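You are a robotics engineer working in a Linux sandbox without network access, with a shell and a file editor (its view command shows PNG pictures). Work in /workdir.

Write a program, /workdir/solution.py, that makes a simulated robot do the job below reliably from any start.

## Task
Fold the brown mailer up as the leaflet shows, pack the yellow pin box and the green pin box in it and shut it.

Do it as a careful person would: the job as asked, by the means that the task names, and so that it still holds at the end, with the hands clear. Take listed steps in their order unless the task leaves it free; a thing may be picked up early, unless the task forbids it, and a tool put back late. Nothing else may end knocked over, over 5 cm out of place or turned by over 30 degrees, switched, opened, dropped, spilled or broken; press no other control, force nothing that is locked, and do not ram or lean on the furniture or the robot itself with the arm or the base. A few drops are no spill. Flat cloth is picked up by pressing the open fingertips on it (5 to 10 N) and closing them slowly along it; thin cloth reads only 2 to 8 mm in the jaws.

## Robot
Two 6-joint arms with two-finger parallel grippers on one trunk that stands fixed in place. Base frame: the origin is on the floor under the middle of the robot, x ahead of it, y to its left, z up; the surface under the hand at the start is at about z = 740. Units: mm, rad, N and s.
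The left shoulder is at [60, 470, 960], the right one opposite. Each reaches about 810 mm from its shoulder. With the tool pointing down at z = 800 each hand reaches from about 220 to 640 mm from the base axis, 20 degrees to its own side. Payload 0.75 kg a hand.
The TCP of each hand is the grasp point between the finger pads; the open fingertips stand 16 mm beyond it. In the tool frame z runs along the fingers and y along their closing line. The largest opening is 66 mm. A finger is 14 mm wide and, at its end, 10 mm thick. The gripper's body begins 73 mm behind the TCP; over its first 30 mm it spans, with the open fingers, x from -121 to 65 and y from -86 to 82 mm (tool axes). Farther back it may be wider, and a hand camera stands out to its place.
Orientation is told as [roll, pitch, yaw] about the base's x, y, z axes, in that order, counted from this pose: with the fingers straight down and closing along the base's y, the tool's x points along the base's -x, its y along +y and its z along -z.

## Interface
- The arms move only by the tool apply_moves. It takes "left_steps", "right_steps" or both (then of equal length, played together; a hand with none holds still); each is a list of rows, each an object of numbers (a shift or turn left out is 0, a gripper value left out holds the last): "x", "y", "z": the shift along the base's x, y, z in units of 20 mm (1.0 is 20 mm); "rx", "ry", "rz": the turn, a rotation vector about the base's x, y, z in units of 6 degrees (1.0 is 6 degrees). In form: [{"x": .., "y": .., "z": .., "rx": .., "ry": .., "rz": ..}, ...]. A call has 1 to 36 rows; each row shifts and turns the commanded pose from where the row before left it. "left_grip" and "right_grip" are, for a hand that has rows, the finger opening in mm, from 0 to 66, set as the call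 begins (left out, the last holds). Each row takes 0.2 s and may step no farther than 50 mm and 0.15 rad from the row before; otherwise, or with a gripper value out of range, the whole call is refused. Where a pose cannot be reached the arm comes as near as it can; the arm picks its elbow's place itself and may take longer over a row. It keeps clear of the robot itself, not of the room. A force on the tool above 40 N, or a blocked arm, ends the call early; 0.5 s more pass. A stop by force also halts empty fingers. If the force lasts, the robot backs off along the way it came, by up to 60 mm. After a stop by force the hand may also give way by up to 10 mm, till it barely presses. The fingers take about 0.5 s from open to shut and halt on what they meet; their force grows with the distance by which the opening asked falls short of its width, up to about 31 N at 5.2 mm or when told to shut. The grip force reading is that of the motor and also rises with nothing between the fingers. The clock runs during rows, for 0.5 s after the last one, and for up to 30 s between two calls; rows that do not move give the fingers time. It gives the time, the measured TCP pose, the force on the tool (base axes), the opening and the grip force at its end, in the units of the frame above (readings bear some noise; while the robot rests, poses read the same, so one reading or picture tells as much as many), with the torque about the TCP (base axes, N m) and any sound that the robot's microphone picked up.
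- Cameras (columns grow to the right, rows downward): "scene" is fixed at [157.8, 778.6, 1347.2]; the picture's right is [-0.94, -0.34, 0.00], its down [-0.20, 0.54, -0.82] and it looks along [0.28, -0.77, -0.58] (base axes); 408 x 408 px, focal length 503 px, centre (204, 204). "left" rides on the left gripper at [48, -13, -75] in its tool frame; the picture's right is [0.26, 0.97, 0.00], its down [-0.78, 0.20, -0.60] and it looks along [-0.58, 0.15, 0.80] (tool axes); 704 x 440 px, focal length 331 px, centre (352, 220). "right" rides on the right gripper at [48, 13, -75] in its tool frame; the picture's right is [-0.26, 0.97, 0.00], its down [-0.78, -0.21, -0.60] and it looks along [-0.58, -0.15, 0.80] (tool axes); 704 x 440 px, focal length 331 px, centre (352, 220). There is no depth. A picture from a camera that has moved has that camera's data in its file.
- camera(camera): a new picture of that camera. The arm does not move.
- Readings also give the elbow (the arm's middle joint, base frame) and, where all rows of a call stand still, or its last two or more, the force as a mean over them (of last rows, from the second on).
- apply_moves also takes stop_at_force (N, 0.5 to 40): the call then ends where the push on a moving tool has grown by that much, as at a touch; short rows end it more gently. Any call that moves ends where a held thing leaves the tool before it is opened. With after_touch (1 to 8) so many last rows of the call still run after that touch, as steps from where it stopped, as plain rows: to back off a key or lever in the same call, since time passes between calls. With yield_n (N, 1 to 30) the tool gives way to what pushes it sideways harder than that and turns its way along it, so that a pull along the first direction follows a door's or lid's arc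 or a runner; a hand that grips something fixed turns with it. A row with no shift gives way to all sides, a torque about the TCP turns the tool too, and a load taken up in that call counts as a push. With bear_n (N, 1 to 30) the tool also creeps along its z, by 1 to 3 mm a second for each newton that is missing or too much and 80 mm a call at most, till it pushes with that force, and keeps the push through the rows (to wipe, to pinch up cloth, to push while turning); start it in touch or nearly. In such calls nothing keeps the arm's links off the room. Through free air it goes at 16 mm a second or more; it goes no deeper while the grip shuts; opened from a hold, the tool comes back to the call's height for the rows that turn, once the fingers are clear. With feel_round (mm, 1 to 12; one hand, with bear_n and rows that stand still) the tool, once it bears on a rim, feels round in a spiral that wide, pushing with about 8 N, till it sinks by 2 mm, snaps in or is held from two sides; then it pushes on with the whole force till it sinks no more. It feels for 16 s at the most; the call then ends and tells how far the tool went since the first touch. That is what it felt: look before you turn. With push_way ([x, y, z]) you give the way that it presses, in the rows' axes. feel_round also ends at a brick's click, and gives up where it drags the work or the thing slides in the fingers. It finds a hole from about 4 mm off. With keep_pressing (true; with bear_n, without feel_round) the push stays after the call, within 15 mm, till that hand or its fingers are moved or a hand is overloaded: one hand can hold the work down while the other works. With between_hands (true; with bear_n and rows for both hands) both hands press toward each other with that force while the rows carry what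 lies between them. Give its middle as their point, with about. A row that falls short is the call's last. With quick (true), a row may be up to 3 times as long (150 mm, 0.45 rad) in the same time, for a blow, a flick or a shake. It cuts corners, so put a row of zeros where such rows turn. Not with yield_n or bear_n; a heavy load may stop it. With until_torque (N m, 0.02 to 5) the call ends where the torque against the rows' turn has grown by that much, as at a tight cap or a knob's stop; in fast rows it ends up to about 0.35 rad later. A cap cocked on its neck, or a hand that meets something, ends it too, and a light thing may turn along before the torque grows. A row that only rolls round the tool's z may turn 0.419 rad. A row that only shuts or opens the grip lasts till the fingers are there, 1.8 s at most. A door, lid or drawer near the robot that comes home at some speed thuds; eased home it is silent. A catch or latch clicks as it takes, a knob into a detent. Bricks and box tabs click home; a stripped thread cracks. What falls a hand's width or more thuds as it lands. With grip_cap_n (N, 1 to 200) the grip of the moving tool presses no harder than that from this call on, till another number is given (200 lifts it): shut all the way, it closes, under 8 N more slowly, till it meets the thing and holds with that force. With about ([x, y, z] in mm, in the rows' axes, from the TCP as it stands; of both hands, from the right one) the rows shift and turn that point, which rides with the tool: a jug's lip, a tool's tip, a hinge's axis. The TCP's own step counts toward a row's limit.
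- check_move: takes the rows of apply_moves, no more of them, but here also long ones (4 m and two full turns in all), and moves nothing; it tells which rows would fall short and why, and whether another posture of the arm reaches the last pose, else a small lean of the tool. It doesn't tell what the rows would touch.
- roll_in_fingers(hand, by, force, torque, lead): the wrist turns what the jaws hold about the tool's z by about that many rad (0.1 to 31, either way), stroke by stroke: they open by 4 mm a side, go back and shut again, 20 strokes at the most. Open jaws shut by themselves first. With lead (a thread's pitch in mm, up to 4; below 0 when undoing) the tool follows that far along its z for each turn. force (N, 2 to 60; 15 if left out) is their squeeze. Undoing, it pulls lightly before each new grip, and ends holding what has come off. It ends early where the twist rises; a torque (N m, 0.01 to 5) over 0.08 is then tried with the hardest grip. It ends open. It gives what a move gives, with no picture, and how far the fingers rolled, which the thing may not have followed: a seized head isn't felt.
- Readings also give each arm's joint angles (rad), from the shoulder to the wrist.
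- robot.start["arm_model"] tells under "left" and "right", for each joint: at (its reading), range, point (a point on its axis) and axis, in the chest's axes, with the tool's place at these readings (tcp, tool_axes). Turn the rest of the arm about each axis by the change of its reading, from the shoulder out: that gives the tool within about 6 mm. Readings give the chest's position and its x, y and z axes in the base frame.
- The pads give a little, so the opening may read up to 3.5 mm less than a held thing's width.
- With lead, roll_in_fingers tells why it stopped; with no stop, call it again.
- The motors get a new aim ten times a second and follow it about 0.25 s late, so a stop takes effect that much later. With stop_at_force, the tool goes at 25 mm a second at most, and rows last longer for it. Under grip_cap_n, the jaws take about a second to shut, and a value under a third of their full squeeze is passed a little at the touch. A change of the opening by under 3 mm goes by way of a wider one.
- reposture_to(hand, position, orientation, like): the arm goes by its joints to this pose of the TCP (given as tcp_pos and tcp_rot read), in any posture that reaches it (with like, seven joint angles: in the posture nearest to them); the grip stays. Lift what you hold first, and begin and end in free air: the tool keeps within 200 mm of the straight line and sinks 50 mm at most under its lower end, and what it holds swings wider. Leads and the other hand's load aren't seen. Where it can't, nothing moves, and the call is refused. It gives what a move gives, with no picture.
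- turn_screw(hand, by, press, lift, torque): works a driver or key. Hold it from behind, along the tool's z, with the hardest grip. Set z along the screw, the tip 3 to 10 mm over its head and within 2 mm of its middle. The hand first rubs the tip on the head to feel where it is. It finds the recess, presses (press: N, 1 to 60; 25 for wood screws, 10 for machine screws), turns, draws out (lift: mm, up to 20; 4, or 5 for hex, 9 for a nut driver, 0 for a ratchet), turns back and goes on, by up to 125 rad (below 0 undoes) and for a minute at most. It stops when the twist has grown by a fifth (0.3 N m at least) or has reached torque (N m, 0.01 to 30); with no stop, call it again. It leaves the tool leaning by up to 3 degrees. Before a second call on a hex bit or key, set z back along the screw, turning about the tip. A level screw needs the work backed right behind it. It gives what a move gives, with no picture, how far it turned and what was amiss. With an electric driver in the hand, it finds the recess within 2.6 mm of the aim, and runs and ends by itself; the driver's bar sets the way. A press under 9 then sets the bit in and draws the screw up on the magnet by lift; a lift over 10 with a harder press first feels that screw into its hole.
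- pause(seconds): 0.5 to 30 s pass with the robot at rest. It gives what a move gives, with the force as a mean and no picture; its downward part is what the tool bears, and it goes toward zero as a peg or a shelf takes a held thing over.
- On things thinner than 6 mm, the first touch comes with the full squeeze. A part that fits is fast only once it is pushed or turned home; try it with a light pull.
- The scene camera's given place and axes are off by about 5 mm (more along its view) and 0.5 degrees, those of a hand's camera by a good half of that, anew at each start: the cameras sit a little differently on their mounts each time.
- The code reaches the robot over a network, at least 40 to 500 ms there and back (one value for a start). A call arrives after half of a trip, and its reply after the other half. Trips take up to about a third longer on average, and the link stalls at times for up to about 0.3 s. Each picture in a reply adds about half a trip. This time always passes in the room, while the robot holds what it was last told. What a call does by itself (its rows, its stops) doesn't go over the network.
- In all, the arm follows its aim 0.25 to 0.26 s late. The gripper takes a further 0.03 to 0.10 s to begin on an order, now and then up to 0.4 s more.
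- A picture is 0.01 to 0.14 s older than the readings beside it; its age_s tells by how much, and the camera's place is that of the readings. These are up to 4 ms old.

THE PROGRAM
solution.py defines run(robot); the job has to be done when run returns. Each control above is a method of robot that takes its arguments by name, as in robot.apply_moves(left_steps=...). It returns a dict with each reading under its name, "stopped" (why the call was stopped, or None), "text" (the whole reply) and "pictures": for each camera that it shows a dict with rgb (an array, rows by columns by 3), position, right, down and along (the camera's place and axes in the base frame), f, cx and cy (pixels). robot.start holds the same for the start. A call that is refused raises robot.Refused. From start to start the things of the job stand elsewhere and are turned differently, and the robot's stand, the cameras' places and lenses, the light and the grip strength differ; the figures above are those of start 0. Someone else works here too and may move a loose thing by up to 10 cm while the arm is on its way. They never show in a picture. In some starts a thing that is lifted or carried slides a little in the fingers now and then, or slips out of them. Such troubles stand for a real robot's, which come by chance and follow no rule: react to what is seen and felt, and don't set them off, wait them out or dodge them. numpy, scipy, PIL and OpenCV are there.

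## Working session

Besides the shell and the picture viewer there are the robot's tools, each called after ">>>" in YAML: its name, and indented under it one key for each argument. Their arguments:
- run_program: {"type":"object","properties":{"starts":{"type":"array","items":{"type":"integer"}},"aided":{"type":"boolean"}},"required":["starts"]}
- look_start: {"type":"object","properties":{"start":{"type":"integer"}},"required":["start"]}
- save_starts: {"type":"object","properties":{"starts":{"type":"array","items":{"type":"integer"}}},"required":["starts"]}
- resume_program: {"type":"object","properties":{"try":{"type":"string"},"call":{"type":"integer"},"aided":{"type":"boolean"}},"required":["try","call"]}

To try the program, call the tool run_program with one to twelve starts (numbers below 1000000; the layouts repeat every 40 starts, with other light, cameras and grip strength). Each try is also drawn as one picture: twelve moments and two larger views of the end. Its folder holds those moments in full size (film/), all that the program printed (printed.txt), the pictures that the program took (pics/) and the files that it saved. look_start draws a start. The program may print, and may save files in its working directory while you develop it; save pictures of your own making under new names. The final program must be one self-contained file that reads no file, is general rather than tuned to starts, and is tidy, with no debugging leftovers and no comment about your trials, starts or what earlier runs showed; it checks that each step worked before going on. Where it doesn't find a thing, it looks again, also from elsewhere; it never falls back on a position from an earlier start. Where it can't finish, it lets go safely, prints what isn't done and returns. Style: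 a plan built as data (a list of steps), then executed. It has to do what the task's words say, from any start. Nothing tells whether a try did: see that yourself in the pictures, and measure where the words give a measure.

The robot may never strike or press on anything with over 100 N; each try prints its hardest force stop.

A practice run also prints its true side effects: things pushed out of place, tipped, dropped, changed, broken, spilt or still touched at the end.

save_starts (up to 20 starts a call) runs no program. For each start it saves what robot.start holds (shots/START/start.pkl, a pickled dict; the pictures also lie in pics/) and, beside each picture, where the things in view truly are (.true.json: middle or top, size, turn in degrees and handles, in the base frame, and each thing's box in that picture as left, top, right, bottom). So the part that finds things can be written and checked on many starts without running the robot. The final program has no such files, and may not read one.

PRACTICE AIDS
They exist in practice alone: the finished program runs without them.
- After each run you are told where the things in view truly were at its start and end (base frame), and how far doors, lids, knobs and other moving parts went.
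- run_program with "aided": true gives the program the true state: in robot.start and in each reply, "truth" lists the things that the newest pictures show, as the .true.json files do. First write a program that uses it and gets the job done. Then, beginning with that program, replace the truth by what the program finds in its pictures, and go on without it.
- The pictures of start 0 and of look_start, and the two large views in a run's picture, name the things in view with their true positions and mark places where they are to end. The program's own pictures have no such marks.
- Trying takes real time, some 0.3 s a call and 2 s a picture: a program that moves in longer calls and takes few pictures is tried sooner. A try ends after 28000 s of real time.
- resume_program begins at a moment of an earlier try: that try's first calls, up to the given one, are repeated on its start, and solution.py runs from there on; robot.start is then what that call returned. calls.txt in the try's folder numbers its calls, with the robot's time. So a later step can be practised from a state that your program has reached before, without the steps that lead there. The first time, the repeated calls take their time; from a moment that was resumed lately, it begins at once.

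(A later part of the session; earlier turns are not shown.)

```bash
cd /workdir && ls && wc -l src/*.py && cat src/g_job.py
```

```text
dev
exp
old
pics
runs
shots
solution.py
src
start0
  252 src/a_kin.py
  125 src/b_hands.py
  226 src/c_vision.py
   78 src/d_mailer.py
  225 src/e_sight.py
  623 src/g_job.py
  162 src/h_pins.py
  153 src/i_plan.py
 1844 total


# ------------------------------------------------------------------ poses of the fingertips

PAD = np.array([[x, y, 0] for x in (-7, 7) for y in (-9.5, 9.5)])      # corners of the shut fingers' end


def tool(pos, lean=0, toward=0, spin=0):
    """Fingers spun about the vertical and then leant over, so that they point down and to the heading toward."""
    return frame(turn(np.radians(lean) * vec(sind(toward), -cosd(toward), 0)) @ rot_z(spin) @ DOWN, pos)


def mirrored(pose):
    flip = np.diag([1.0, -1.0, 1.0, 1.0])
    return flip @ pose @ flip


def from_side(hand, x, y, z, lean, spin=-90):
    """A pose that points inward, given for the left hand and mirrored for the right."""
    pose = tool((x, y, z), lean, -90, spin)
    return pose if hand == "left" else mirrored(pose)


def against(name, angles, spot, like, off=0):
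    """Shut fingers, turned as in the pose like, whose foremost corner touches a spot on a panel's outside."""
    panel = panel_pose(name, angles)
    corners = PAD @ like[:3, :3].T
    return frame(like[:3, :3], apply(panel, (*spot, -off)) - corners[(corners @ panel[:3, 2]).argmax()])


def shifted(pose, x=0, y=0, z=0):
    return frame(pos=(x, y, z)) @ pose


# ------------------------------------------------------------------ the state of the job

class Job:
    """What is known of the mailer and the pin boxes, and moves given in the mailer's frame."""

    def __init__(self, robot):
        self.hands = Hands(robot)
        self.arms = self.hands.arms
        self.box = None                                 # the mailer's frame
        self.angles = dict.fromkeys(CREASES, 0.0)       # degrees by which each crease is folded
        self.unsure = {}                                # creases to be measured anew, with their possible range
        self.pins = {}                                  # poses of the pin boxes
        self.lost = set()                               # pin boxes whose places are not known
        self.edge = None                                # the table's edge, if it runs askew through the work area
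        self.lead, self.aid = "right", "left"           # the hand that works, and the one that holds meanwhile

    def sided(self, pose):
        """Poses for the leading hand and its aid are given as if the right hand led."""
        return pose if self.lead == "right" else mirrored(pose)

    def on_table(self, point, margin):
        return self.edge is None or apply(inverse(self.edge), point)[0] > margin

    def where(self, hand):
        return inverse(self.box) @ self.arms[hand].pose

    def move(self, ways, push=None, **options):
        ways = {hand: [self.box @ pose for pose in (way if isinstance(way, list) else [way])]
                for hand, way in ways.items()}
        push = {hand: self.box[:3, :3] @ force for hand, force in (push or {}).items()}
        self.hands.move(ways, push=push, **options)

    def pinch(self, hand, least, most, what):
        """Shut the fingers and check by their opening that they hold what they should."""
        self.hands.grip({hand: 0})
        if not least <= self.arms[hand].opening <= most:
            raise Trouble("the %s hand has missed the %s" % (hand, what))

    def expect(self, name, likely, least, most):
        self.angles[name] = likely
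        self.unsure[name] = (least, most)

    def lookout(self, hand):
        """From where this hand sees the mailer, in the base frame."""
        middle = np.clip(self.box[:3, 3], (310, -80, 0), (420, 80, 1000))
        return shifted(from_side(hand, 70 if self.angles["back wall"] < 30 else -20, 215, 140, 38), *middle)

    def observe(self, hands=HANDS):
        """Look at the mailer from the side with these hands, and update its pose and its creases."""
        away = [hand for hand in hands if self.arms[hand].opening < 60
                or np.linalg.norm(gap(self.arms[hand].pose, self.lookout(hand))[:3]) > 15]
        if away:
            self.hands.move({hand: self.lookout(hand) for hand in away}, step=45, grips=dict.fromkeys(away, 66))
        if self.measure([self.hands.look(hand) for hand in hands]):
            return
        if len(hands) == 1 or not any(self.measure(views) for views in self.look_around()):
            raise Trouble("the mailer is not to be seen")

    def measure(self, views):
        """Fit the model to these pictures, if need be with more creases in doubt. Returns whether it fits."""
        fit = fit_mailer(views, self.box, self.angles, self.unsure)
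        if fit.agreement < 0.8:
            fit = max([fit] + [fit_mailer(views, self.box, self.angles, {name: (-10, 110), **self.unsure})
                               for name in ("back wall", "lid", "tuck flap", "front wall")],
                      key=lambda other: other.agreement + 0.05 * (other is fit))
        if fit.agreement > 0.55:
            self.box, self.angles, self.unsure = fit.box, fit.angles, {}
        return fit.agreement > 0.55

    def look_around(self):
        """Pictures of all cameras, with the hands at one high place after another."""
        for x, y, lean in ((380, 230, 12), (370, 420, 15), (340, 130, 18), (470, 330, 0)):
            with suppress(Trouble):
                self.hands.move({hand: tool((x, SIDE[hand] * y, TABLE + 260), lean, 180) for hand in HANDS}, step=45,
                                grips=dict.fromkeys(HANDS, 66))
            yield [self.hands.look(name) for name in CAMERAS]

    def check_hold(self, holder):
        """Measure the mailer with the free hand, and make sure that the holder has it where it should."""
        before = self.box
        self.observe([OTHER[holder]])
        if np.linalg.norm(gap(before, self.box)[:2]) > 12:
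            raise Trouble("the mailer has moved")


# ------------------------------------------------------------------ moving and holding the mailer

# Where the mailer lies within both hands' reach (x, y and heading), on a table that stands square or askew.
Spot = namedtuple("Spot", "square askew")
NEAR = Spot((332, -20, 0), (350, -105, 6.5))    # for the back wall
FAR = Spot((408, -20, 0), (412, -52, 0))        # for the other walls
MIDDLE = Spot((357, -20, 0), (378, -72, 7))     # for packing and for the lid


def work_spot(job, spot):
    x, y, angle = spot.square if job.edge is None else spot.askew
    return job.sided(frame(rot_z(angle), (x, y, job.box[2, 3])))


def slide_spots(job):
    """Where a hand may press to slide the mailer, best first: x, y, z and the fingers' lean and spin."""
    spots = [(-15, 145), (-15, 185), (35, 185)]
    if job.angles["back wall"] < 10:
        spots += [(35, 145), (78, 112), (-78, 112), (165, 100)]
    return [(*spot, CARD, 36, -90) for spot in spots] + [(10, 190, CARD, 4, -175)]


def slide_track(job, hand, way):
    """This hand's poses for a slide: over its spot, just over it, and on it all along. None if it has no spot."""
    for x, y, z, lean, spin in slide_spots(job):
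        on = [shifted(from_side(hand, 0, -7 * cosd(lean), 7 * sind(lean), lean, spin),
                      *apply(moved(job.box, way * share), (x, SIDE[hand] * y, z)))
              for share in np.linspace(0, 1, int(abs(way[5]) / 0.15) + 2)]
        track = [shifted(on[0], z=60), shifted(on[0], z=8), *on]
        if all(job.on_table(pose[:3, 3], 25) for pose in on) and job.hands.reaches(hand, track, 0.04):
            return track
    return None


def slide(job, target):
    """Press on both sides of the mailer and slide it as far toward the target as the hands can follow, if at all."""
    for share in (1, 0.6, 0.3):
        way = gap(job.box, target) * share
        tracks = {hand: slide_track(job, hand, way) for hand in HANDS}
        if all(tracks.values()):
            break
    else:
        return False
    job.hands.move({hand: poses[:2] for hand, poses in tracks.items()}, step=35, grips=dict.fromkeys(HANDS, 0))
    job.hands.move({hand: poses[2] for hand, poses in tracks.items()}, step=3, push=dict.fromkeys(HANDS, -12 * UP))
    push = {hand: 6 * unit((poses[-1] - poses[2])[:3, 3] + 1e-3) - 12 * UP for hand, poses in tracks.items()}
    job.hands.move({hand: poses[3:] for hand, poses in tracks.items()}, step=12, push=push)
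    job.box = moved(job.box, way)
    job.hands.move({hand: [shifted(poses[-1], z=z) for z in (15, 50)] for hand, poses in tracks.items()}, step=20)
    return True


def drag(job, target):
    """Take the mailer by a wall that stands and move it to the target."""
    hand, by_front = "left" if job.box[1, 3] > -30 else "right", job.angles["front wall"] > 70
    if by_front:
        hold_front(job, hand, 0)
    elif job.angles["back wall"] > 70:
        hold_back(job, hand, 0)
    else:
        raise Trouble("the mailer lies out of reach")
    held = inverse(job.box) @ job.arms[hand].goal_pose
    job.hands.move({hand: target @ held}, step=10, touching=[hand])
    job.box = job.arms[hand].pose @ inverse(held)
    job.box = frame(rot_z(heading(job.box)), (*job.box[:2, 3], target[2, 3]))
    (let_front_go if by_front else let_back_go)(job, hand)


def bring(job, spot, closely):
    """See to it that the mailer lies squarely at this work spot."""
    for k in range(6):
        target = work_spot(job, spot)
        slack = vec(11, 14, np.radians(4.5)) * (0.5 if closely and k == 0 else 1)
        if (abs(gap(job.box, target)[[0, 1, 5]]) < slack).all() or job.angles["lid"] > 25:     # that leaves no hold
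            return
        flat = all(job.angles[hand + " outer wall"] < 10 for hand in HANDS)
        if not (flat and slide(job, target)):
            drag(job, target)
        job.observe()
    raise Trouble("the mailer does not slide into place")


def press_down(job, hand, x, y, opening, lean, force):
    """Hold the flat card down with the fingertips."""
    def pose(out, above):
        return from_side(hand, x, y + out, CARD + 7 * sind(lean) + above, lean)

    job.move({hand: [pose(70, 40), pose(0, 7)]}, step=35, grips={hand: opening})
    job.move({hand: pose(0, 0)}, step=3)
    job.hands.bear(hand, -force * UP)
    job.check_hold(hand)


def lift_off(job, hand):
    """Take a hand that presses on the card up and away to its side."""
    now = job.where(hand)
    job.move({hand: [shifted(now, z=8), shifted(now, y=SIDE[hand] * 175 - now[1, 3], z=55)]}, step=20)


def wall_offset(angle, height):
    """How far a wall that is folded by this angle stands outside its crease at a height."""
    return height * cosd(angle) / sind(angle)


def hold_front(job, hand, force):
    """Pinch the front wall from above, set it upright and press the mailer on the table with it."""
    def pose(x, z):
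        return from_side(hand, x, 48 + 0.4 * (z - 38), z, 35)

    x = -51.5 - wall_offset(job.angles["front wall"], 50)
    job.move({hand: [from_side(hand, x, 130, 115, 35), pose(x, 85), pose(x, 62)]}, step=30, grips={hand: 34})
    job.move({hand: pose(-51.5, 38)}, step=8, settle=1.5)
    job.pinch(hand, 1, 6, "front wall")
    if force:
        job.hands.bear(hand, -force * UP)
    job.angles["front wall"] = 90
    job.check_hold(hand)


def let_front_go(job, hand):
    job.hands.grip({hand: 24})
    job.move({hand: [from_side(hand, -51.5, 70, 90, 35), from_side(hand, -45, 140, 120, 35)]})


def hold_back(job, hand, force):
    """Pinch the foot of the lid from the side, and with it set the back wall upright."""
    def pose(x, y):
        return from_side(hand, 52 + x, y, 70 + 0.3 * (y - 72), 64)

    x = wall_offset(job.angles["back wall"], 95)
    job.move({hand: [pose(x - 30, 190), pose(x, 165)]}, step=35, grips={hand: 48})
    job.move({hand: [pose(x, 125), pose(0.8 * x, 95), pose(0, 72)]}, step=12, settle=1.5)
    job.pinch(hand, 1, 6, "lid")
    if force:
        job.hands.bear(hand, -force * UP)
    job.angles["back wall"] = 90
    job.check_hold(hand)


def let_back_go(job, hand):
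    job.hands.grip({hand: 40})
    job.move({hand: from_side(hand, 52, 175, 105, 64)}, step=20)


# ------------------------------------------------------------------ the front and the back wall

def pry(job, edge, inward, length, spin, force, top):
    """Lift the edge of a flat panel by pushing against it with the side of the shut fingers while they rise."""
    hand, edge, inward = job.lead, vec(*edge, 0), vec(*inward, 0)
    push = force * inward * vec(1, -SIDE[hand], 1)
    toward = np.degrees(np.arctan2(-inward[1], -inward[0]))

    def pose(depth, z):
        return job.sided(tool(edge + inward * (depth - 9.5) + z * UP, 2, toward, spin))

    def reached():
        point = job.sided(job.where(hand))[:3, 3]
        return (point - edge) @ inward + 9.5, point[2]

    job.move({hand: pose(-9, 40)}, step=35, grips={hand: 0})
    job.move({hand: pose(-7, 4)}, step=12)
    job.move({hand: pose(-6, -1.5)}, step=2, push={hand: -3 * UP})
    job.move({hand: pose(1, reached()[1] - 0.5)}, step=2, push={hand: 0.8 * push - 4 * UP})
    depth, floor = reached()
    arc = [pose(depth + length * (1 - cosd(a)) + min(a, 6) / 6, floor + length * sind(a))
           for a in (2, 4, 7, 11, 16, *np.linspace(22, top, 5))]
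    job.move({hand: arc[:5]}, step=6, push={hand: push})
    job.move({hand: arc[5:]}, step=6, push={hand: push}, touching=[hand])
    depth, z = reached()
    job.move({hand: [pose(depth - 14, z), pose(depth - 16, z + 25)]}, step=10)


def insist(job, hand, pose, push, most, rounds):
    """Push harder toward a pose until the hand gets there or the force is used up."""
    arm = job.arms[hand]
    for _ in range(rounds):
        error = (job.box @ pose - arm.pose)[:3, 3]
        spare = 35 - np.linalg.norm(job.hands.reply[hand + "_force"])      # the robot gives up at a reading of 40 N
        if np.linalg.norm(error) < 2.5 or spare < 1:
            break
        jac = arm.forward(arm.q)[1][:3]
        more = 0.8 * np.linalg.solve(jac @ (jac / arm.STIFFNESS).T, error) @ job.box[:3, :3]
        push = push + more * min(1, spare / np.linalg.norm(more))
        push *= min(1, most / np.linalg.norm(push))
        job.move({hand: pose}, step=3, push={hand: push})


def crease_force(angle, inward):
    """The force that a wall's crease takes at this angle; inward is the way that the wall folds along x."""
    return 0.058 * angle * vec(inward * sind(angle), 0, cosd(angle))


def lift_wing(job):
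    """Bend a wing of the lid up, to have something to take the lid by."""
    wing = job.lead + " lid wing"
    press_down(job, job.aid, 156, 58, 40, 42, 15)
    for k in range(4):
        job.expect(wing, 22, -2, 50)
        pry(job, (166, -128), (0, 1), 46, 0, 11 + k, 48)
        job.observe([job.lead])
        if job.angles[wing] > 14:
            break
    lift_off(job, job.aid)
    job.observe()
    if job.angles[wing] < 12:
        raise Trouble("the lid's wing does not come up")


def raise_lid(job):
    """Take the lid by its wing and swing it up about the back wall's crease."""
    def low(y, z, lean=40):
        return job.sided(tool((168, y, z), lean, 90) @ frame(pos=(0, 22, 0)))

    def wing(wall, bend, out=30):
        """The wrist stops turning a little before the wing does."""
        at, turned = (panel_pose("right lid wing", {"back wall": angle, "right lid wing": bend})
                      @ tool((168, -82 - out, 1.5), 90, 90) for angle in (wall, min(wall, 96)))
        return job.sided(frame(turned[:3, :3], at[:3, 3]))

    job.move({job.lead: [low(-165, 70), low(-150, 35), low(-140, 10)]}, step=30, grips={job.lead: 44})
    job.move({job.lead: low(-138, 5)}, step=3, push={job.lead: -2 * UP})
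    job.expect(job.lead + " lid wing", 0, -30, 50)
    job.move({job.lead: [low(-124, 5.5), low(-118, 15, 44), low(-104, 20, 46)]}, step=4, touching=HANDS)
    job.move({job.lead: wing(0, 44, 28)}, step=8, grips={job.lead: 0}, touching=HANDS)
    job.pinch(job.lead, 1, 6, "lid's wing")
    job.expect("back wall", 60, 0, 85)
    swing = ((10, 40), (25, 32), (45, 20), (70, 0), (90, -15), (106, -25), (124, -30))
    job.move({job.lead: [wing(*at) for at in swing]}, step=10, touching=HANDS)
    job.hands.wait(6)
    job.move({job.lead: [wing(106, -25), wing(90, -15), wing(72, -5)]}, step=12, touching=HANDS)
    job.hands.grip({job.lead: 36})
    job.move({job.lead: wing(70, -5, 85)})


def crease_back(job):
    """Push the back wall over as far as it goes, so that it springs back no farther than upright."""
    def behind(angle, off=0, y=-76):
        lean, toward = np.interp(angle, (64, 110, 155), (61, 58, 50)), np.interp(angle, (110, 155), (121, 112))
        spot = (51.5 + np.interp(angle, (50, 110, 168), (50, 48, 52)), y)
        return job.sided(against("back wall", {"back wall": angle}, spot, tool((0, 0, 0), lean, toward, toward), off))

    start = job.angles["back wall"]
    job.move({job.lead: [shifted(behind(start, 14, -185), z=25), behind(start, 14, -160)]}, step=35,
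             grips={job.lead: 0})
    job.move({job.lead: behind(start, 8)}, step=12)
    job.expect("back wall", 88, 40, 110)
    for ear in ("left back ear", "right back ear"):
        job.expect(ear, -12, -45, 5)
    for part in ((start, 90), (105, 120), (132, 144), (156, 168)):
        push = crease_force(part[-1], -1) + 0.03 * part[-1] * vec(-cosd(part[-1]), 0, -sind(part[-1]))
        job.move({job.lead: [behind(a) for a in part]}, step=6, push={job.lead: push})
    for force in (16, 22):
        job.move({job.lead: behind(168)}, step=3, push={job.lead: force * vec(-0.25, 0, -0.97)})
    job.hands.wait(20)
    job.move({job.lead: [behind(130), behind(110), behind(96), behind(84, 10), behind(84, 22, -165)]}, step=10,
             touching=HANDS)
    lift_off(job, job.aid)


def fold_back_wall(job):
    if job.angles["back wall"] < 35 and job.angles[job.lead + " lid wing"] < 14:
        lift_wing(job)
    press_down(job, job.aid, -40, 84, 50, 52, 19)
    if job.angles["back wall"] < 35:
        raise_lid(job)
        job.observe([job.lead])
        if job.angles["back wall"] < 35:
            raise Trouble("the lid has slipped away")
    crease_back(job)


def front_way(job):
    """The leading hand passes here on its way round the front wall."""
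    return job.sided(tool((-105, -150, 100), 0, 0, -10))


def crease_front(job):
    """Push the lifted front wall over as far as it goes, with the side of the shut fingers."""
    def before(angle, off=0):
        lean = np.interp(angle, (25, 70, 145), (4, 14, 26))
        along, normal = vec(-cosd(angle), 0, sind(angle)), vec(sind(angle), 0, cosd(angle))
        edge = vec(-51.5, 24, 1.5) + 54.8 * along - 1.5 * normal
        corner = edge + 11 * (vec(sind(lean), 0, -cosd(lean)) if angle + lean < 90 else -along)
        spin = np.interp(angle, (60, 130), (-88, -66))
        return job.sided(tool(corner - (9.5 + off) * vec(cosd(lean), 0, sind(lean)), lean, 0, spin))

    def force(angle):
        return crease_force(angle, 1) + 3.5 * vec(cosd(angle), 0, -sind(angle))

    start = job.angles["front wall"]
    job.move({job.lead: [front_way(job), shifted(before(start, 10), z=35)]}, step=35, grips={job.lead: 0})
    job.move({job.lead: before(start, 7)}, step=10)
    job.expect("front wall", 90, 0, 110)
    for ear in ("left front ear", "right front ear"):
        job.expect(ear, -22, -50, 5)
    job.move({job.lead: before(start)}, step=6, push={job.lead: force(start)})
    for part in ((30, 50, 65), (80, 95), (110, 124), (135, 148)):
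        angles = [a for a in part if a > start + 5]
        if angles:
            job.move({job.lead: [before(a) for a in angles]}, step=6, push={job.lead: force(part[-1])})
    insist(job, job.lead, before(152), force(148), 24, 3)
    job.hands.wait(25)
    job.move({job.lead: [before(130), before(110), before(90), before(80, 6), shifted(before(80, 6), z=35)]}, step=10,
             touching=HANDS)
    job.move({job.lead: front_way(job)}, step=35)


def fold_front_wall(job):
    press_down(job, job.aid, 17, 86, 4, 52, 19)
    for k in range(5):
        if job.angles["front wall"] > 9:
            break
        job.expect("front wall", 15, -2, 40)
        job.move({job.lead: front_way(job)}, step=45, grips={job.lead: 0})
        pry(job, (-106.3, 52), (1, 0), 54.8, -90, 9 + k, 46)
        job.move({job.lead: front_way(job)}, step=45)
        job.observe([job.lead])
    if job.angles["front wall"] <= 9:
        raise Trouble("the front wall does not come up")
    crease_front(job)
    lift_off(job, job.aid)


# ------------------------------------------------------------------ the ears and the side walls

def fold_ear(job, hand, end):
    """Sweep an ear inward with one finger and pinch it flat on its wall, from where it springs back square."""
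    name, holder, out = "%s %s ear" % (hand, end), OTHER[hand], 1 if end == "back" else -1
    lean, height = (64, 30) if end == "back" else (30, 28)

    def pose(x, y, above=0):
        """The inner finger's face is at x outside the wall."""
        return from_side(hand, out * (52.5 + x + 22), y, height + above, lean)

    if end == "back":
        hold_back(job, holder, 4)
    else:
        hold_front(job, holder, 6)
    job.move({hand: [pose(0, 200, 60), pose(58, 170, 25)]}, step=35, grips={hand: 44})
    job.move({hand: pose(58, 110)}, step=15)
    job.expect(name, 30, -45, 75)
    job.move({hand: [pose(28, 110), pose(0, 116), pose(-18, 108), pose(-25, 92), pose(-22, 73)]}, step=8)
    job.pinch(hand, 3.3, 9, name)
    job.hands.grip({hand: 44})
    job.move({hand: [pose(-22, 100, 5), pose(-22, 175, 40)]}, step=18)
    job.expect(name, 89, 88, 90)
    (let_back_go if end == "back" else let_front_go)(job, holder)


def nudge_back_wall(job, hand):
    """Push the lid a little forward, so that the back wall stands upright."""
    def pose(x, y):
        return from_side(hand, x, y, 113, 55)

    job.move({hand: [pose(40, 190), pose(105, 160), pose(100, 108)]}, step=35, grips={hand: 0})
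    job.move({hand: [pose(70, 108), pose(50, 106)]}, step=10)
    job.move({hand: [pose(62, 108), pose(75, 112)]}, step=4)
    job.move({hand: [pose(78, 165), pose(20, 195)]}, step=35)
    job.angles["back wall"] = 88


def fold_side_wall(job, hand):
    """Scoop a side flap up, roll it over the ears, squeeze it and press it down until its tab clicks home."""
    holder, side = OTHER[hand], SIDE[hand]
    creases = [hand + " " + part for part in ("outer wall", "wall top", "inner wall")]

    def pose(y, z, lean, spin=-180):
        return from_side(hand, -22, y, z, lean, spin)

    hold_front(job, holder, 0)
    if job.angles["back wall"] < 87:
        nudge_back_wall(job, hand)
    held = inverse(job.box) @ job.arms[holder].goal_pose
    tilted = frame(pos=(0, -side * 93, 0)) @ frame(rot_x(side * 7)) @ frame(pos=(0, side * 93, 2)) @ held
    job.move({hand: pose(240, 50, 45, -90)}, step=35, grips={hand: 0})
    for crease in creases:
        job.expect(crease, 45, 0, 105)
    job.move({holder: tilted, hand: pose(230, 12, 45, -90)}, step=8)
    job.move({hand: [pose(200, 13, 45, -90), pose(198, 26, 45, -90), pose(183, 46, 45, -90)]}, step=8)
    job.move({holder: held}, step=4)
    job.move({hand: [pose(155, 70, 25, -125), pose(122, 85, 12, -170)]}, step=10)
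    job.move({hand: [pose(122, 85, 12), pose(100, 78, 12)]}, step=8, grips={hand: 56})
    job.move({hand: [pose(91, 58, 12), pose(88, 42, 5)]}, step=6)
    job.move({hand: [pose(83, 28, 0), pose(82, 14, -6)]}, step=5, grips={hand: 36})
    clicks = job.hands.clicks
    job.move({hand: pose(88, 16, -3)}, grips={hand: 0}, touching=[hand])
    job.pinch(hand, 5, 16, "side wall")
    job.move({hand: pose(89.7, 16, 0)}, step=3, touching=[hand])
    job.hands.grip({hand: 0}, grip_cap_n=5)
    height = job.where(hand)[2, 3]
    for k in range(6):
        if job.hands.clicks == clicks:
            job.move({hand: pose(89.7, height - 1.5 * k, 0)}, step=1, push={hand: -(8 + 2 * k) * UP})
    job.hands.grip({hand: 26}, grip_cap_n=200)
    job.move({hand: [pose(88, 72, 0), pose(150, 110, 15, -140)]}, step=20)
    if job.hands.clicks > clicks:
        for crease, angle in zip(creases, (90, 80, 99)):
            job.expect(crease, angle, angle - 1, angle + 1)
    let_front_go(job, holder)


# ------------------------------------------------------------------ the lid

def bend_tuck(job):
    """Take the tuck flap from the side and roll it well forward."""
    def pose(angle, y=58, out=28):
        bent = panel_pose("tuck flap", {"back wall": job.angles["back wall"], "tuck flap": angle})
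        upright = panel_pose("tuck flap", {"back wall": 90})
        return bent @ inverse(upright) @ from_side(job.lead, 51.5, y, 156.1 + out, 86, 90)

    hold_front(job, job.aid, 10)
    start = job.angles["tuck flap"]
    way = [from_side(job.lead, 10, 210, 170, 40, 0), pose(start, 150)]
    job.move({job.lead: way}, step=35, grips={job.lead: 40})
    job.move({job.lead: pose(start)}, step=15, settle=1.5)
    job.pinch(job.lead, 1, 6, "tuck flap")
    job.expect("tuck flap", 60, 0, 90)
    roll = [pose(a) for a in (*np.linspace(start, 122, 7)[1:], 105, 85, 65)]
    job.move({job.lead: roll}, step=10, touching=HANDS)
    job.hands.grip({job.lead: 30})
    job.move({job.lead: [pose(65, 150), *way[:1]]}, step=25)
    let_front_go(job, job.aid)


def bend_wing(job, hand):
    """Sweep a wing inward with one finger and pinch it on the lid."""
    name = hand + " lid wing"

    def pose(x, y, above=0):
        """The inner finger's face is at x behind the lid."""
        return from_side(hand, 53 + x + 22, y, 96 + above, 55)

    hold_front(job, OTHER[hand], 10)
    job.move({hand: [pose(-22, 180, 40), pose(25, 160, 15)]}, step=35, grips={hand: 44})
    job.move({hand: pose(25, 110)}, step=15)
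    job.expect(name, 30, -30, 80)
    job.move({hand: [pose(-3, 108), pose(-20, 100), pose(-27, 85, 6), pose(-22, 62, 12)]}, step=8)
    job.pinch(hand, 3.3, 9, name)
    job.hands.wait(3)
    job.hands.grip({hand: 44})
    job.move({hand: [pose(-22, 95, 25), pose(-22, 175, 50)]}, step=18)
    job.expect(name, 102, 100, 104)
    let_front_go(job, OTHER[hand])


def tuck_lid_in(job):
    """Straddle the lid's edge and draw it down. The nearer finger guides the tuck flap in behind the front wall."""
    def finger_on(name, angles, x, lean, finger, off=0):
        """The nearer (-1) or the farther (1) fingertip touches a panel's outside."""
        spot = apply(panel_pose(name, {"back wall": 90, **angles}), (x, 4, -off))
        tilt = rot_x(np.interp(angles["lid"], (10, 50), (18, 0)))
        return job.sided(frame(tilt, spot) @ tool((0, 0, 0), lean, 0, 90) @ frame(pos=(0, 20 * finger, 0)))

    def on_tuck(lid, tuck, off=0, wall=90):
        x, lean = np.interp(lid, (5, 25), (228, 235)), np.interp(lid, (10, 65), (-4, 17))
        return finger_on("tuck flap", {"back wall": wall, "lid": lid, "tuck flap": tuck}, x, lean, -1, off)

    def on_lid(lid, off=0):
        return finger_on("lid", {"lid": lid}, 170, np.interp(lid, (70, 86), (15, -2)), 1, off)

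    def backstop(off, y=15):
        return job.sided(against("back wall", {"back wall": 90}, (95.5, y), tool((0, 0, 0), 60, -108, -108), off))

    def follow_backstop():
        job.box = job.box @ frame(pos=((job.where(job.aid) - backstop(0))[0, 3], 0, 0))

    wall, lid, tuck = (job.angles[name] for name in ("back wall", "lid", "tuck flap"))
    over = on_tuck(lid, tuck, 15, wall)
    job.move({job.lead: [job.sided(tool((-20, -150, 200), 15, 45, 90)), shifted(over, z=15), over]}, step=35,
             grips={job.lead: 40}, settle=2)
    job.expect("lid", 86, -10, 95)
    job.expect("tuck flap", 92, 30, 110)
    way = [on_tuck(lid, tuck, 0, wall), on_tuck(lid + 2, 100, 0, wall + 1)]
    job.move({job.lead: way + [on_tuck(angle, 102) for angle in (15, 27, 38) if angle > lid + 5]}, step=7)
    if np.linalg.norm(gap(job.arms[job.lead].pose, job.arms[job.lead].goal_pose)[:3]) > 12:
        raise Trouble("the lid does not follow the fingers")
    job.move({job.aid: [shifted(backstop(20, 170), z=30), backstop(12)]}, step=30, grips={job.aid: 0})
    job.move({job.aid: backstop(-3)}, step=3)
    follow_backstop()
    for lid, tuck in ((45, 118), (52, 118), (60, 118), (69, 114))[int(lid > 50) + int(lid > 60):]:
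        push = vec(-cosd(lid + tuck), 0, -sind(lid + tuck)) * 4.5
        job.move({job.lead: on_tuck(lid, tuck), job.aid: backstop(0)}, step=3,
                 push={job.lead: push, job.aid: vec(-push[0], 0, 0)})
        follow_backstop()
    job.move({job.lead: [on_lid(angle) for angle in (72, 79, 87)]}, step=3, push={job.lead: -9 * UP})
    insist(job, job.lead, on_lid(87), -9 * UP, 18, 2)
    job.move({job.lead: on_lid(86, 50), job.aid: [backstop(8), backstop(25, 170)]}, step=12)


def press_lid_home(job):
    """Press on the lid's front edge until the fingertips rest on the front wall as well."""
    def pose(z):
        return job.sided(tool((-45, -4, z), 0, 0, 90))

    top = 68 + 100 * cosd(job.angles["lid"])
    job.move({job.lead: [job.sided(tool((-30, -130, 135), 15, 45, 90)), pose(top + 18), pose(top)]}, step=30,
             grips={job.lead: 0}, settle=2)
    job.expect("lid", 90, 50, 95)
    job.move({job.lead: pose(55)}, step=3, push={job.lead: -7 * UP})
    job.hands.wait(3)
    job.move({job.lead: pose(105)}, step=12)
    job.observe()
    if job.angles["back wall"] + job.angles["lid"] < 177:
        raise Trouble("the lid stands open")
```

```bash
cd /workdir && cat src/i_plan.py && cat src/b_hands.py
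```

```text
# ------------------------------------------------------------------ finding things, and getting clear

SURVEY = (((60, 60), 150, 0, 10, 0), ((40, 60), 130, -60, 0, -25), ((60, 40), 140, -85, 15, -5),
          ((30, 60), 110, -25, -15, -10))     # spot aimed at, height, and the tool's yaw, pitch and roll


def survey_pose(job, hand, spot, height, yaw, pitch, roll):
    """A hand that cannot go as far as it should turns its camera toward the spot instead."""
    side = SIDE[hand]
    rot = rot_x(roll * side) @ rot_z(yaw * side) @ rot_y(pitch) @ DOWN
    ray = rot @ vec(-0.3, 0, 0.95)
    sight = ray * height / -ray[2]
    wanted = apply(job.box, (spot[0], side * spot[1], 0)) - sight
    wanted[:2] = max(wanted[0], 290), side * max(side * wanted[1], side * job.box[1, 3] + 175)
    pos = vec(wanted[0], side * max(side * wanted[1], 20), wanted[2])
    reach = (pos - job.arms[hand].points[0]) * vec(1, 1, 0)
    pos -= unit(reach) * max(0, 0.65 * (np.linalg.norm(reach) - 500))
    return frame(turn(0.8 * np.cross(unit(sight), unit(wanted + sight - pos))) @ rot, pos)


def survey(job):
    """Look at the flat blank from several sides, and from that measure the arms' errors and the blank's pose."""
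    views = []
    for stop in SURVEY:
        job.hands.move({hand: survey_pose(job, hand, *stop) for hand in HANDS}, step=45,
                       grips=dict.fromkeys(HANDS, 66))
        views += [job.hands.look(hand) for hand in HANDS]
    own = {hand: [view for view in views if view.name == hand] for hand in HANDS}
    fingers = {hand: (own[hand][0], *fit_fingers(own[hand])) for hand in HANDS}
    before = {arm: (arm.offset, arm.mount) for arm in job.arms.values()}
    box = job.box
    for reaches in ((40, 30, 20, 12, 8, 5, 4, 4), (20, 12, 8, 5, 4, 4)):
        fits = [(view, *fit_blank(view, inverse(box) @ view.pose, reaches)) for view in views]
        sightings = [(view, camera, info) for view, camera, info, agreeing, seen in fits
                     if agreeing > max(60, 0.6 * seen)]
        box = calibrate(job.arms, box, sightings, fingers)
    good = [view.name for view, camera, _ in sightings
            if np.linalg.norm((view.pose @ inverse(camera) - box)[:3, 3]) < 0.03 * np.linalg.norm(camera[:3, 3])]
    if min(map(good.count, HANDS)) < 2 or len(good) < 6:
        for arm, (offset, mount) in before.items():
            arm.offset, arm.mount = offset, mount
        raise Trouble("the blank is not where it was seen")
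    job.box = box
    learn_casts(views, box)
    return views


def find_things(job):
    """Find the blank, survey it, and find the pin boxes."""
    at_hand = [job.hands.first_views] if job.box is None else []
    for views in chain(at_hand, job.look_around()):
        box = spot_blank(views)
        if box is not None:
            break
    else:
        raise Trouble("the mailer is nowhere to be seen")
    job.box = box
    learn_casts(views, box)
    views = views + survey(job)
    job.edge = spot_edge(views, job.box)
    if job.edge is not None and heading(job.edge) > 0:      # the hand leads on whose side the table comes nearer
        job.lead, job.aid = HANDS
    job.lost = set(PIN_COLOURS)
    find_pins(job, views)


def get_clear(job):
    """Let go, and take both hands back along their fingers and out to their sides."""
    for hand, arm in job.arms.items():
        if job.lost and 40 < arm.opening < 52:      # a pin box is set down, not dropped
            down = shifted(arm.pose, z=job.box[2, 3] + 6 - arm.pose[2, 3])
            with suppress(Trouble):
                job.hands.move({hand: down}, step=4, stop_at_force=15)
    job.hands.grip({hand: min(66, arm.opening + 24) for hand, arm in job.arms.items()}, grip_cap_n=200)
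    for hand in HANDS if job.box is not None else ():
        now = job.where(hand)
        if now[2, 3] > 110 and SIDE[hand] * now[1, 3] > 170:
            continue
        back = now @ frame(pos=(0, 0, -55))
        aside = shifted(back, y=SIDE[hand] * max(0, 190 - SIDE[hand] * back[1, 3]), z=max(0, 120 - back[2, 3]))
        for pose in (back, aside):
            with suppress(Trouble):
                job.move({hand: pose}, step=15)


# ------------------------------------------------------------------ the plan

Step = namedtuple("Step", "title spot action arguments done")


def folded(name, least):
    return lambda job, *_: job.angles[name] >= least


def side_locked(job, hand):
    return job.angles[hand + " outer wall"] > 80 and job.angles[hand + " inner wall"] > 80


PLAN = [
    Step("find the mailer and the pin boxes", None, find_things, (), None),
    *[Step("move the %s pin box aside" % name, None, park, (name,), out_of_the_way) for name in PIN_COLOURS],
    Step("lay the blank straight", NEAR, survey, (), None),
    Step("fold the back wall up", NEAR, fold_back_wall, (), folded("back wall", 76)),
    Step("fold the front wall up", FAR, fold_front_wall, (), folded("front wall", 76)),
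    *[Step("fold the %s %s ear in" % (hand, end), FAR, fold_ear, (hand, end), folded("%s %s ear" % (hand, end), 80))
      for end in ("back", "front") for hand in HANDS],
    *[Step("roll the %s side wall in" % hand, FAR, fold_side_wall, (hand,), side_locked) for hand in HANDS[::-1]],
    *[Step("pack the %s pin box" % name, MIDDLE, pack, (name,), is_packed) for name in PIN_COLOURS],
    Step("bend the tuck flap", MIDDLE, bend_tuck, (), folded("tuck flap", 48)),
    *[Step("bend the %s wing" % hand, MIDDLE, bend_wing, (hand,), folded(hand + " lid wing", 87)) for hand in HANDS],
    Step("tuck the lid in", MIDDLE, tuck_lid_in, (), folded("lid", 72)),
    Step("press the lid home", MIDDLE, press_lid_home, (), None),
]
ATTEMPTS = 6


def carry_out(job, step):
    """Work at a step until it is seen to be done."""
    reason = "it does not hold"
    for attempt in range(ATTEMPTS):
        if step.done and step.done(job, *step.arguments):
            return
        try:
            if step.spot:
                bring(job, step.spot, closely=attempt > 0)
            step.action(job, *step.arguments)
            if step.spot:
                job.observe()
            if not step.done:
                return
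        except Trouble as trouble:
            reason = str(trouble)
            get_clear(job)
            if step.spot:
                job.observe()
            find_pins(job)
    if not (step.done and step.done(job, *step.arguments)):
        raise Trouble(reason)


def run(robot):
    job = Job(robot)
    for k, step in enumerate(PLAN):
        try:
            carry_out(job, step)
        except (Trouble, robot.Refused) as trouble:
            with suppress(Trouble, robot.Refused):
                get_clear(job)
            print("Stopped: %s. Not done: %s." % (trouble, "; ".join(rest.title for rest in PLAN[k:])))
            return
    print("The mailer is folded, packed and shut.")


# ------------------------------------------------------------------ both hands

# Corners of the gripper's rail and of the things mounted beside it, in the fingertip frame.
GRIPPER_BODY = np.array([(x, y * side, -back) for side in (1, -1) for x, y, backs in (
    (-33, 86, (88, 120)), (25, 86, (88, 120)), (-119, 27, (107, 155)), (65, 26, (84, 110))) for back in backs])


class Hands:
    """Moves the two hands along paths of true poses and takes pictures."""

    def __init__(self, robot):
        self.robot = robot
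        self.arms = {hand: Arm(robot.start, hand) for hand in HANDS}
        self.reply = robot.start
        self.clicks = 0
        self.casts = {}     # the card's tint in each camera
        self.first_views = [View(robot.start["pictures"][name], self.arms, name, self.casts) for name in CAMERAS]

    def _call(self, **arguments):
        """Send rows and take in the reply. Returns why the call was stopped, if it was."""
        self.reply = self.robot.apply_moves(**arguments)
        self.clicks += str(self.reply.get("heard", "")).count("click")
        short = [key for key in self.reply if "out of reach" in key]
        stopped = self.reply["stopped"] or (short[0] if short else "")
        for hand, arm in self.arms.items():
            arm.read(self.reply)
            if stopped and ("left the tool" not in stopped or hand + "_steps" in arguments):
                arm.lose_aim()
        return stopped

    def _send(self, paths, free, **options):
        before = {hand: self.arms[hand].q for hand in paths}
        stopped = self._call(**{hand + "_steps": self.arms[hand].rows_for(path) for hand, path in paths.items()},
                             **options)
        if "left the tool" in stopped:      # card sliding between the fingers counts as that
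            row = int(re.search(r"row (\d+)", stopped)[1])
            self._send({hand: path[row - 1:] for hand, path in paths.items()}, free, **options)
        elif stopped:
            raise Trouble("a move was stopped: " + stopped)
        else:
            for hand in set(free) & set(paths):
                self.arms[hand].learn(before[hand])

    def trace(self, ways, step, seeds=None):
        """Joint paths, of equal length, along straight pieces through each hand's poses."""
        paths = {hand: [] for hand in ways}
        seeds = dict(seeds or {hand: self.arms[hand].goal for hand in ways})
        last = {hand: self.arms[hand].forward(seeds[hand] + self.arms[hand].offset)[0] for hand in ways}
        for k in range(max(map(len, ways.values()))):
            gaps = {hand: gap(last[hand], way[min(k, len(way) - 1)]) for hand, way in ways.items()}
            count = max(max(np.linalg.norm(g[:3]) / step, np.linalg.norm(g[3:]) / min(0.11, 0.015 * step))
                        for g in gaps.values())
            count = max(1, int(np.ceil(count - 0.05)))
            for hand, g in gaps.items():
                for share in np.arange(1, count + 1) / count:
                    q = self.arms[hand].joints_for(moved(last[hand], g * share), seeds[hand])
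                    if q is None or abs(q - seeds[hand]).max() > 0.7:
                        raise Trouble("the %s hand cannot reach a place that it needs" % hand)
                    paths[hand].append(q)
                    seeds[hand] = q
                last[hand] = moved(last[hand], g)
        return paths

    def play(self, paths, free=(), grips=None, **options):
        options.update({hand + "_grip": float(width) for hand, width in (grips or {}).items()})
        length = len(next(iter(paths.values())))
        calls = -(-length // 36)
        for k in range(calls):
            part = slice(k * length // calls, (k + 1) * length // calls)
            self._send({hand: path[part] for hand, path in paths.items()}, free, **options)

    def move(self, ways, step=25, touching=(), push=None, grips=None, settle=None, **options):
        """Move each hand through its poses, step mm a row. Hands that are touching something keep their push."""
        ways = {hand: way if isinstance(way, list) else [way] for hand, way in ways.items()}
        push = push or {}
        free = [hand for hand in ways if hand not in touching and hand not in push]
        for hand in ways:
            self.arms[hand].push = np.array(push.get(hand, (0, 0, 0)), float)
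            if hand not in touching:
                self.arms[hand].goal = self.arms[hand].q.copy()
        self.play(self.trace(ways, step), free, grips, **options)
        for _ in range(3 if settle else 0):
            off = [hand for hand in free if np.linalg.norm(gap(self.arms[hand].pose, ways[hand][-1])[:3]) > settle]
            if not off:
                break
            self.move({hand: ways[hand][-1] for hand in off}, step=2)

    def bear(self, hand, force):
        """Lean on what the hand touches or holds, without moving it."""
        arm = self.arms[hand]
        arm.push = np.array(force, float)
        arm.slip = np.clip(arm.slip + arm.push @ arm.forward(arm.goal)[1][:3] / 200, -1, 1)
        self.play({hand: [arm.goal] * 2})

    def ease(self, hand):
        """Rise a little for as long as the hand bears hard on something."""
        for _ in range(3):
            if self.reply[hand + "_force"][2] > 14:
                self.move({hand: frame(pos=1.5 * UP) @ self.arms[hand].pose}, step=2)

    def grip(self, grips, **options):
        """Set the openings while the hands stand still."""
        for hand, width in grips.items():
            options.update({hand + "_steps": [{"x": 0.0}], hand + "_grip": float(width)})
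        if "left the tool" in self._call(**options):
            self._call(**options)

    def reaches(self, hand, way, spare=0.1):
        """Whether the hand can follow these poses, with some range to spare and clear of the robot's own frame."""
        try:
            path = np.array(self.trace({hand: way}, 40)[hand])
        except Trouble:
            return False
        arm = self.arms[hand]
        body = np.vstack([apply(arm.forward(q + arm.offset)[0], GRIPPER_BODY) for q in path])
        return (np.minimum(path - arm.LOWER, arm.UPPER - path).min() > spare
                and not ((body[:, 0] < 195) & (body[:, 2] < 848)).any())

    def wait(self, seconds):
        self.robot.pause(seconds=seconds)

    def look(self, name):
        return View(self.robot.camera(camera=name)["pictures"][name], self.arms, name, self.casts)
```

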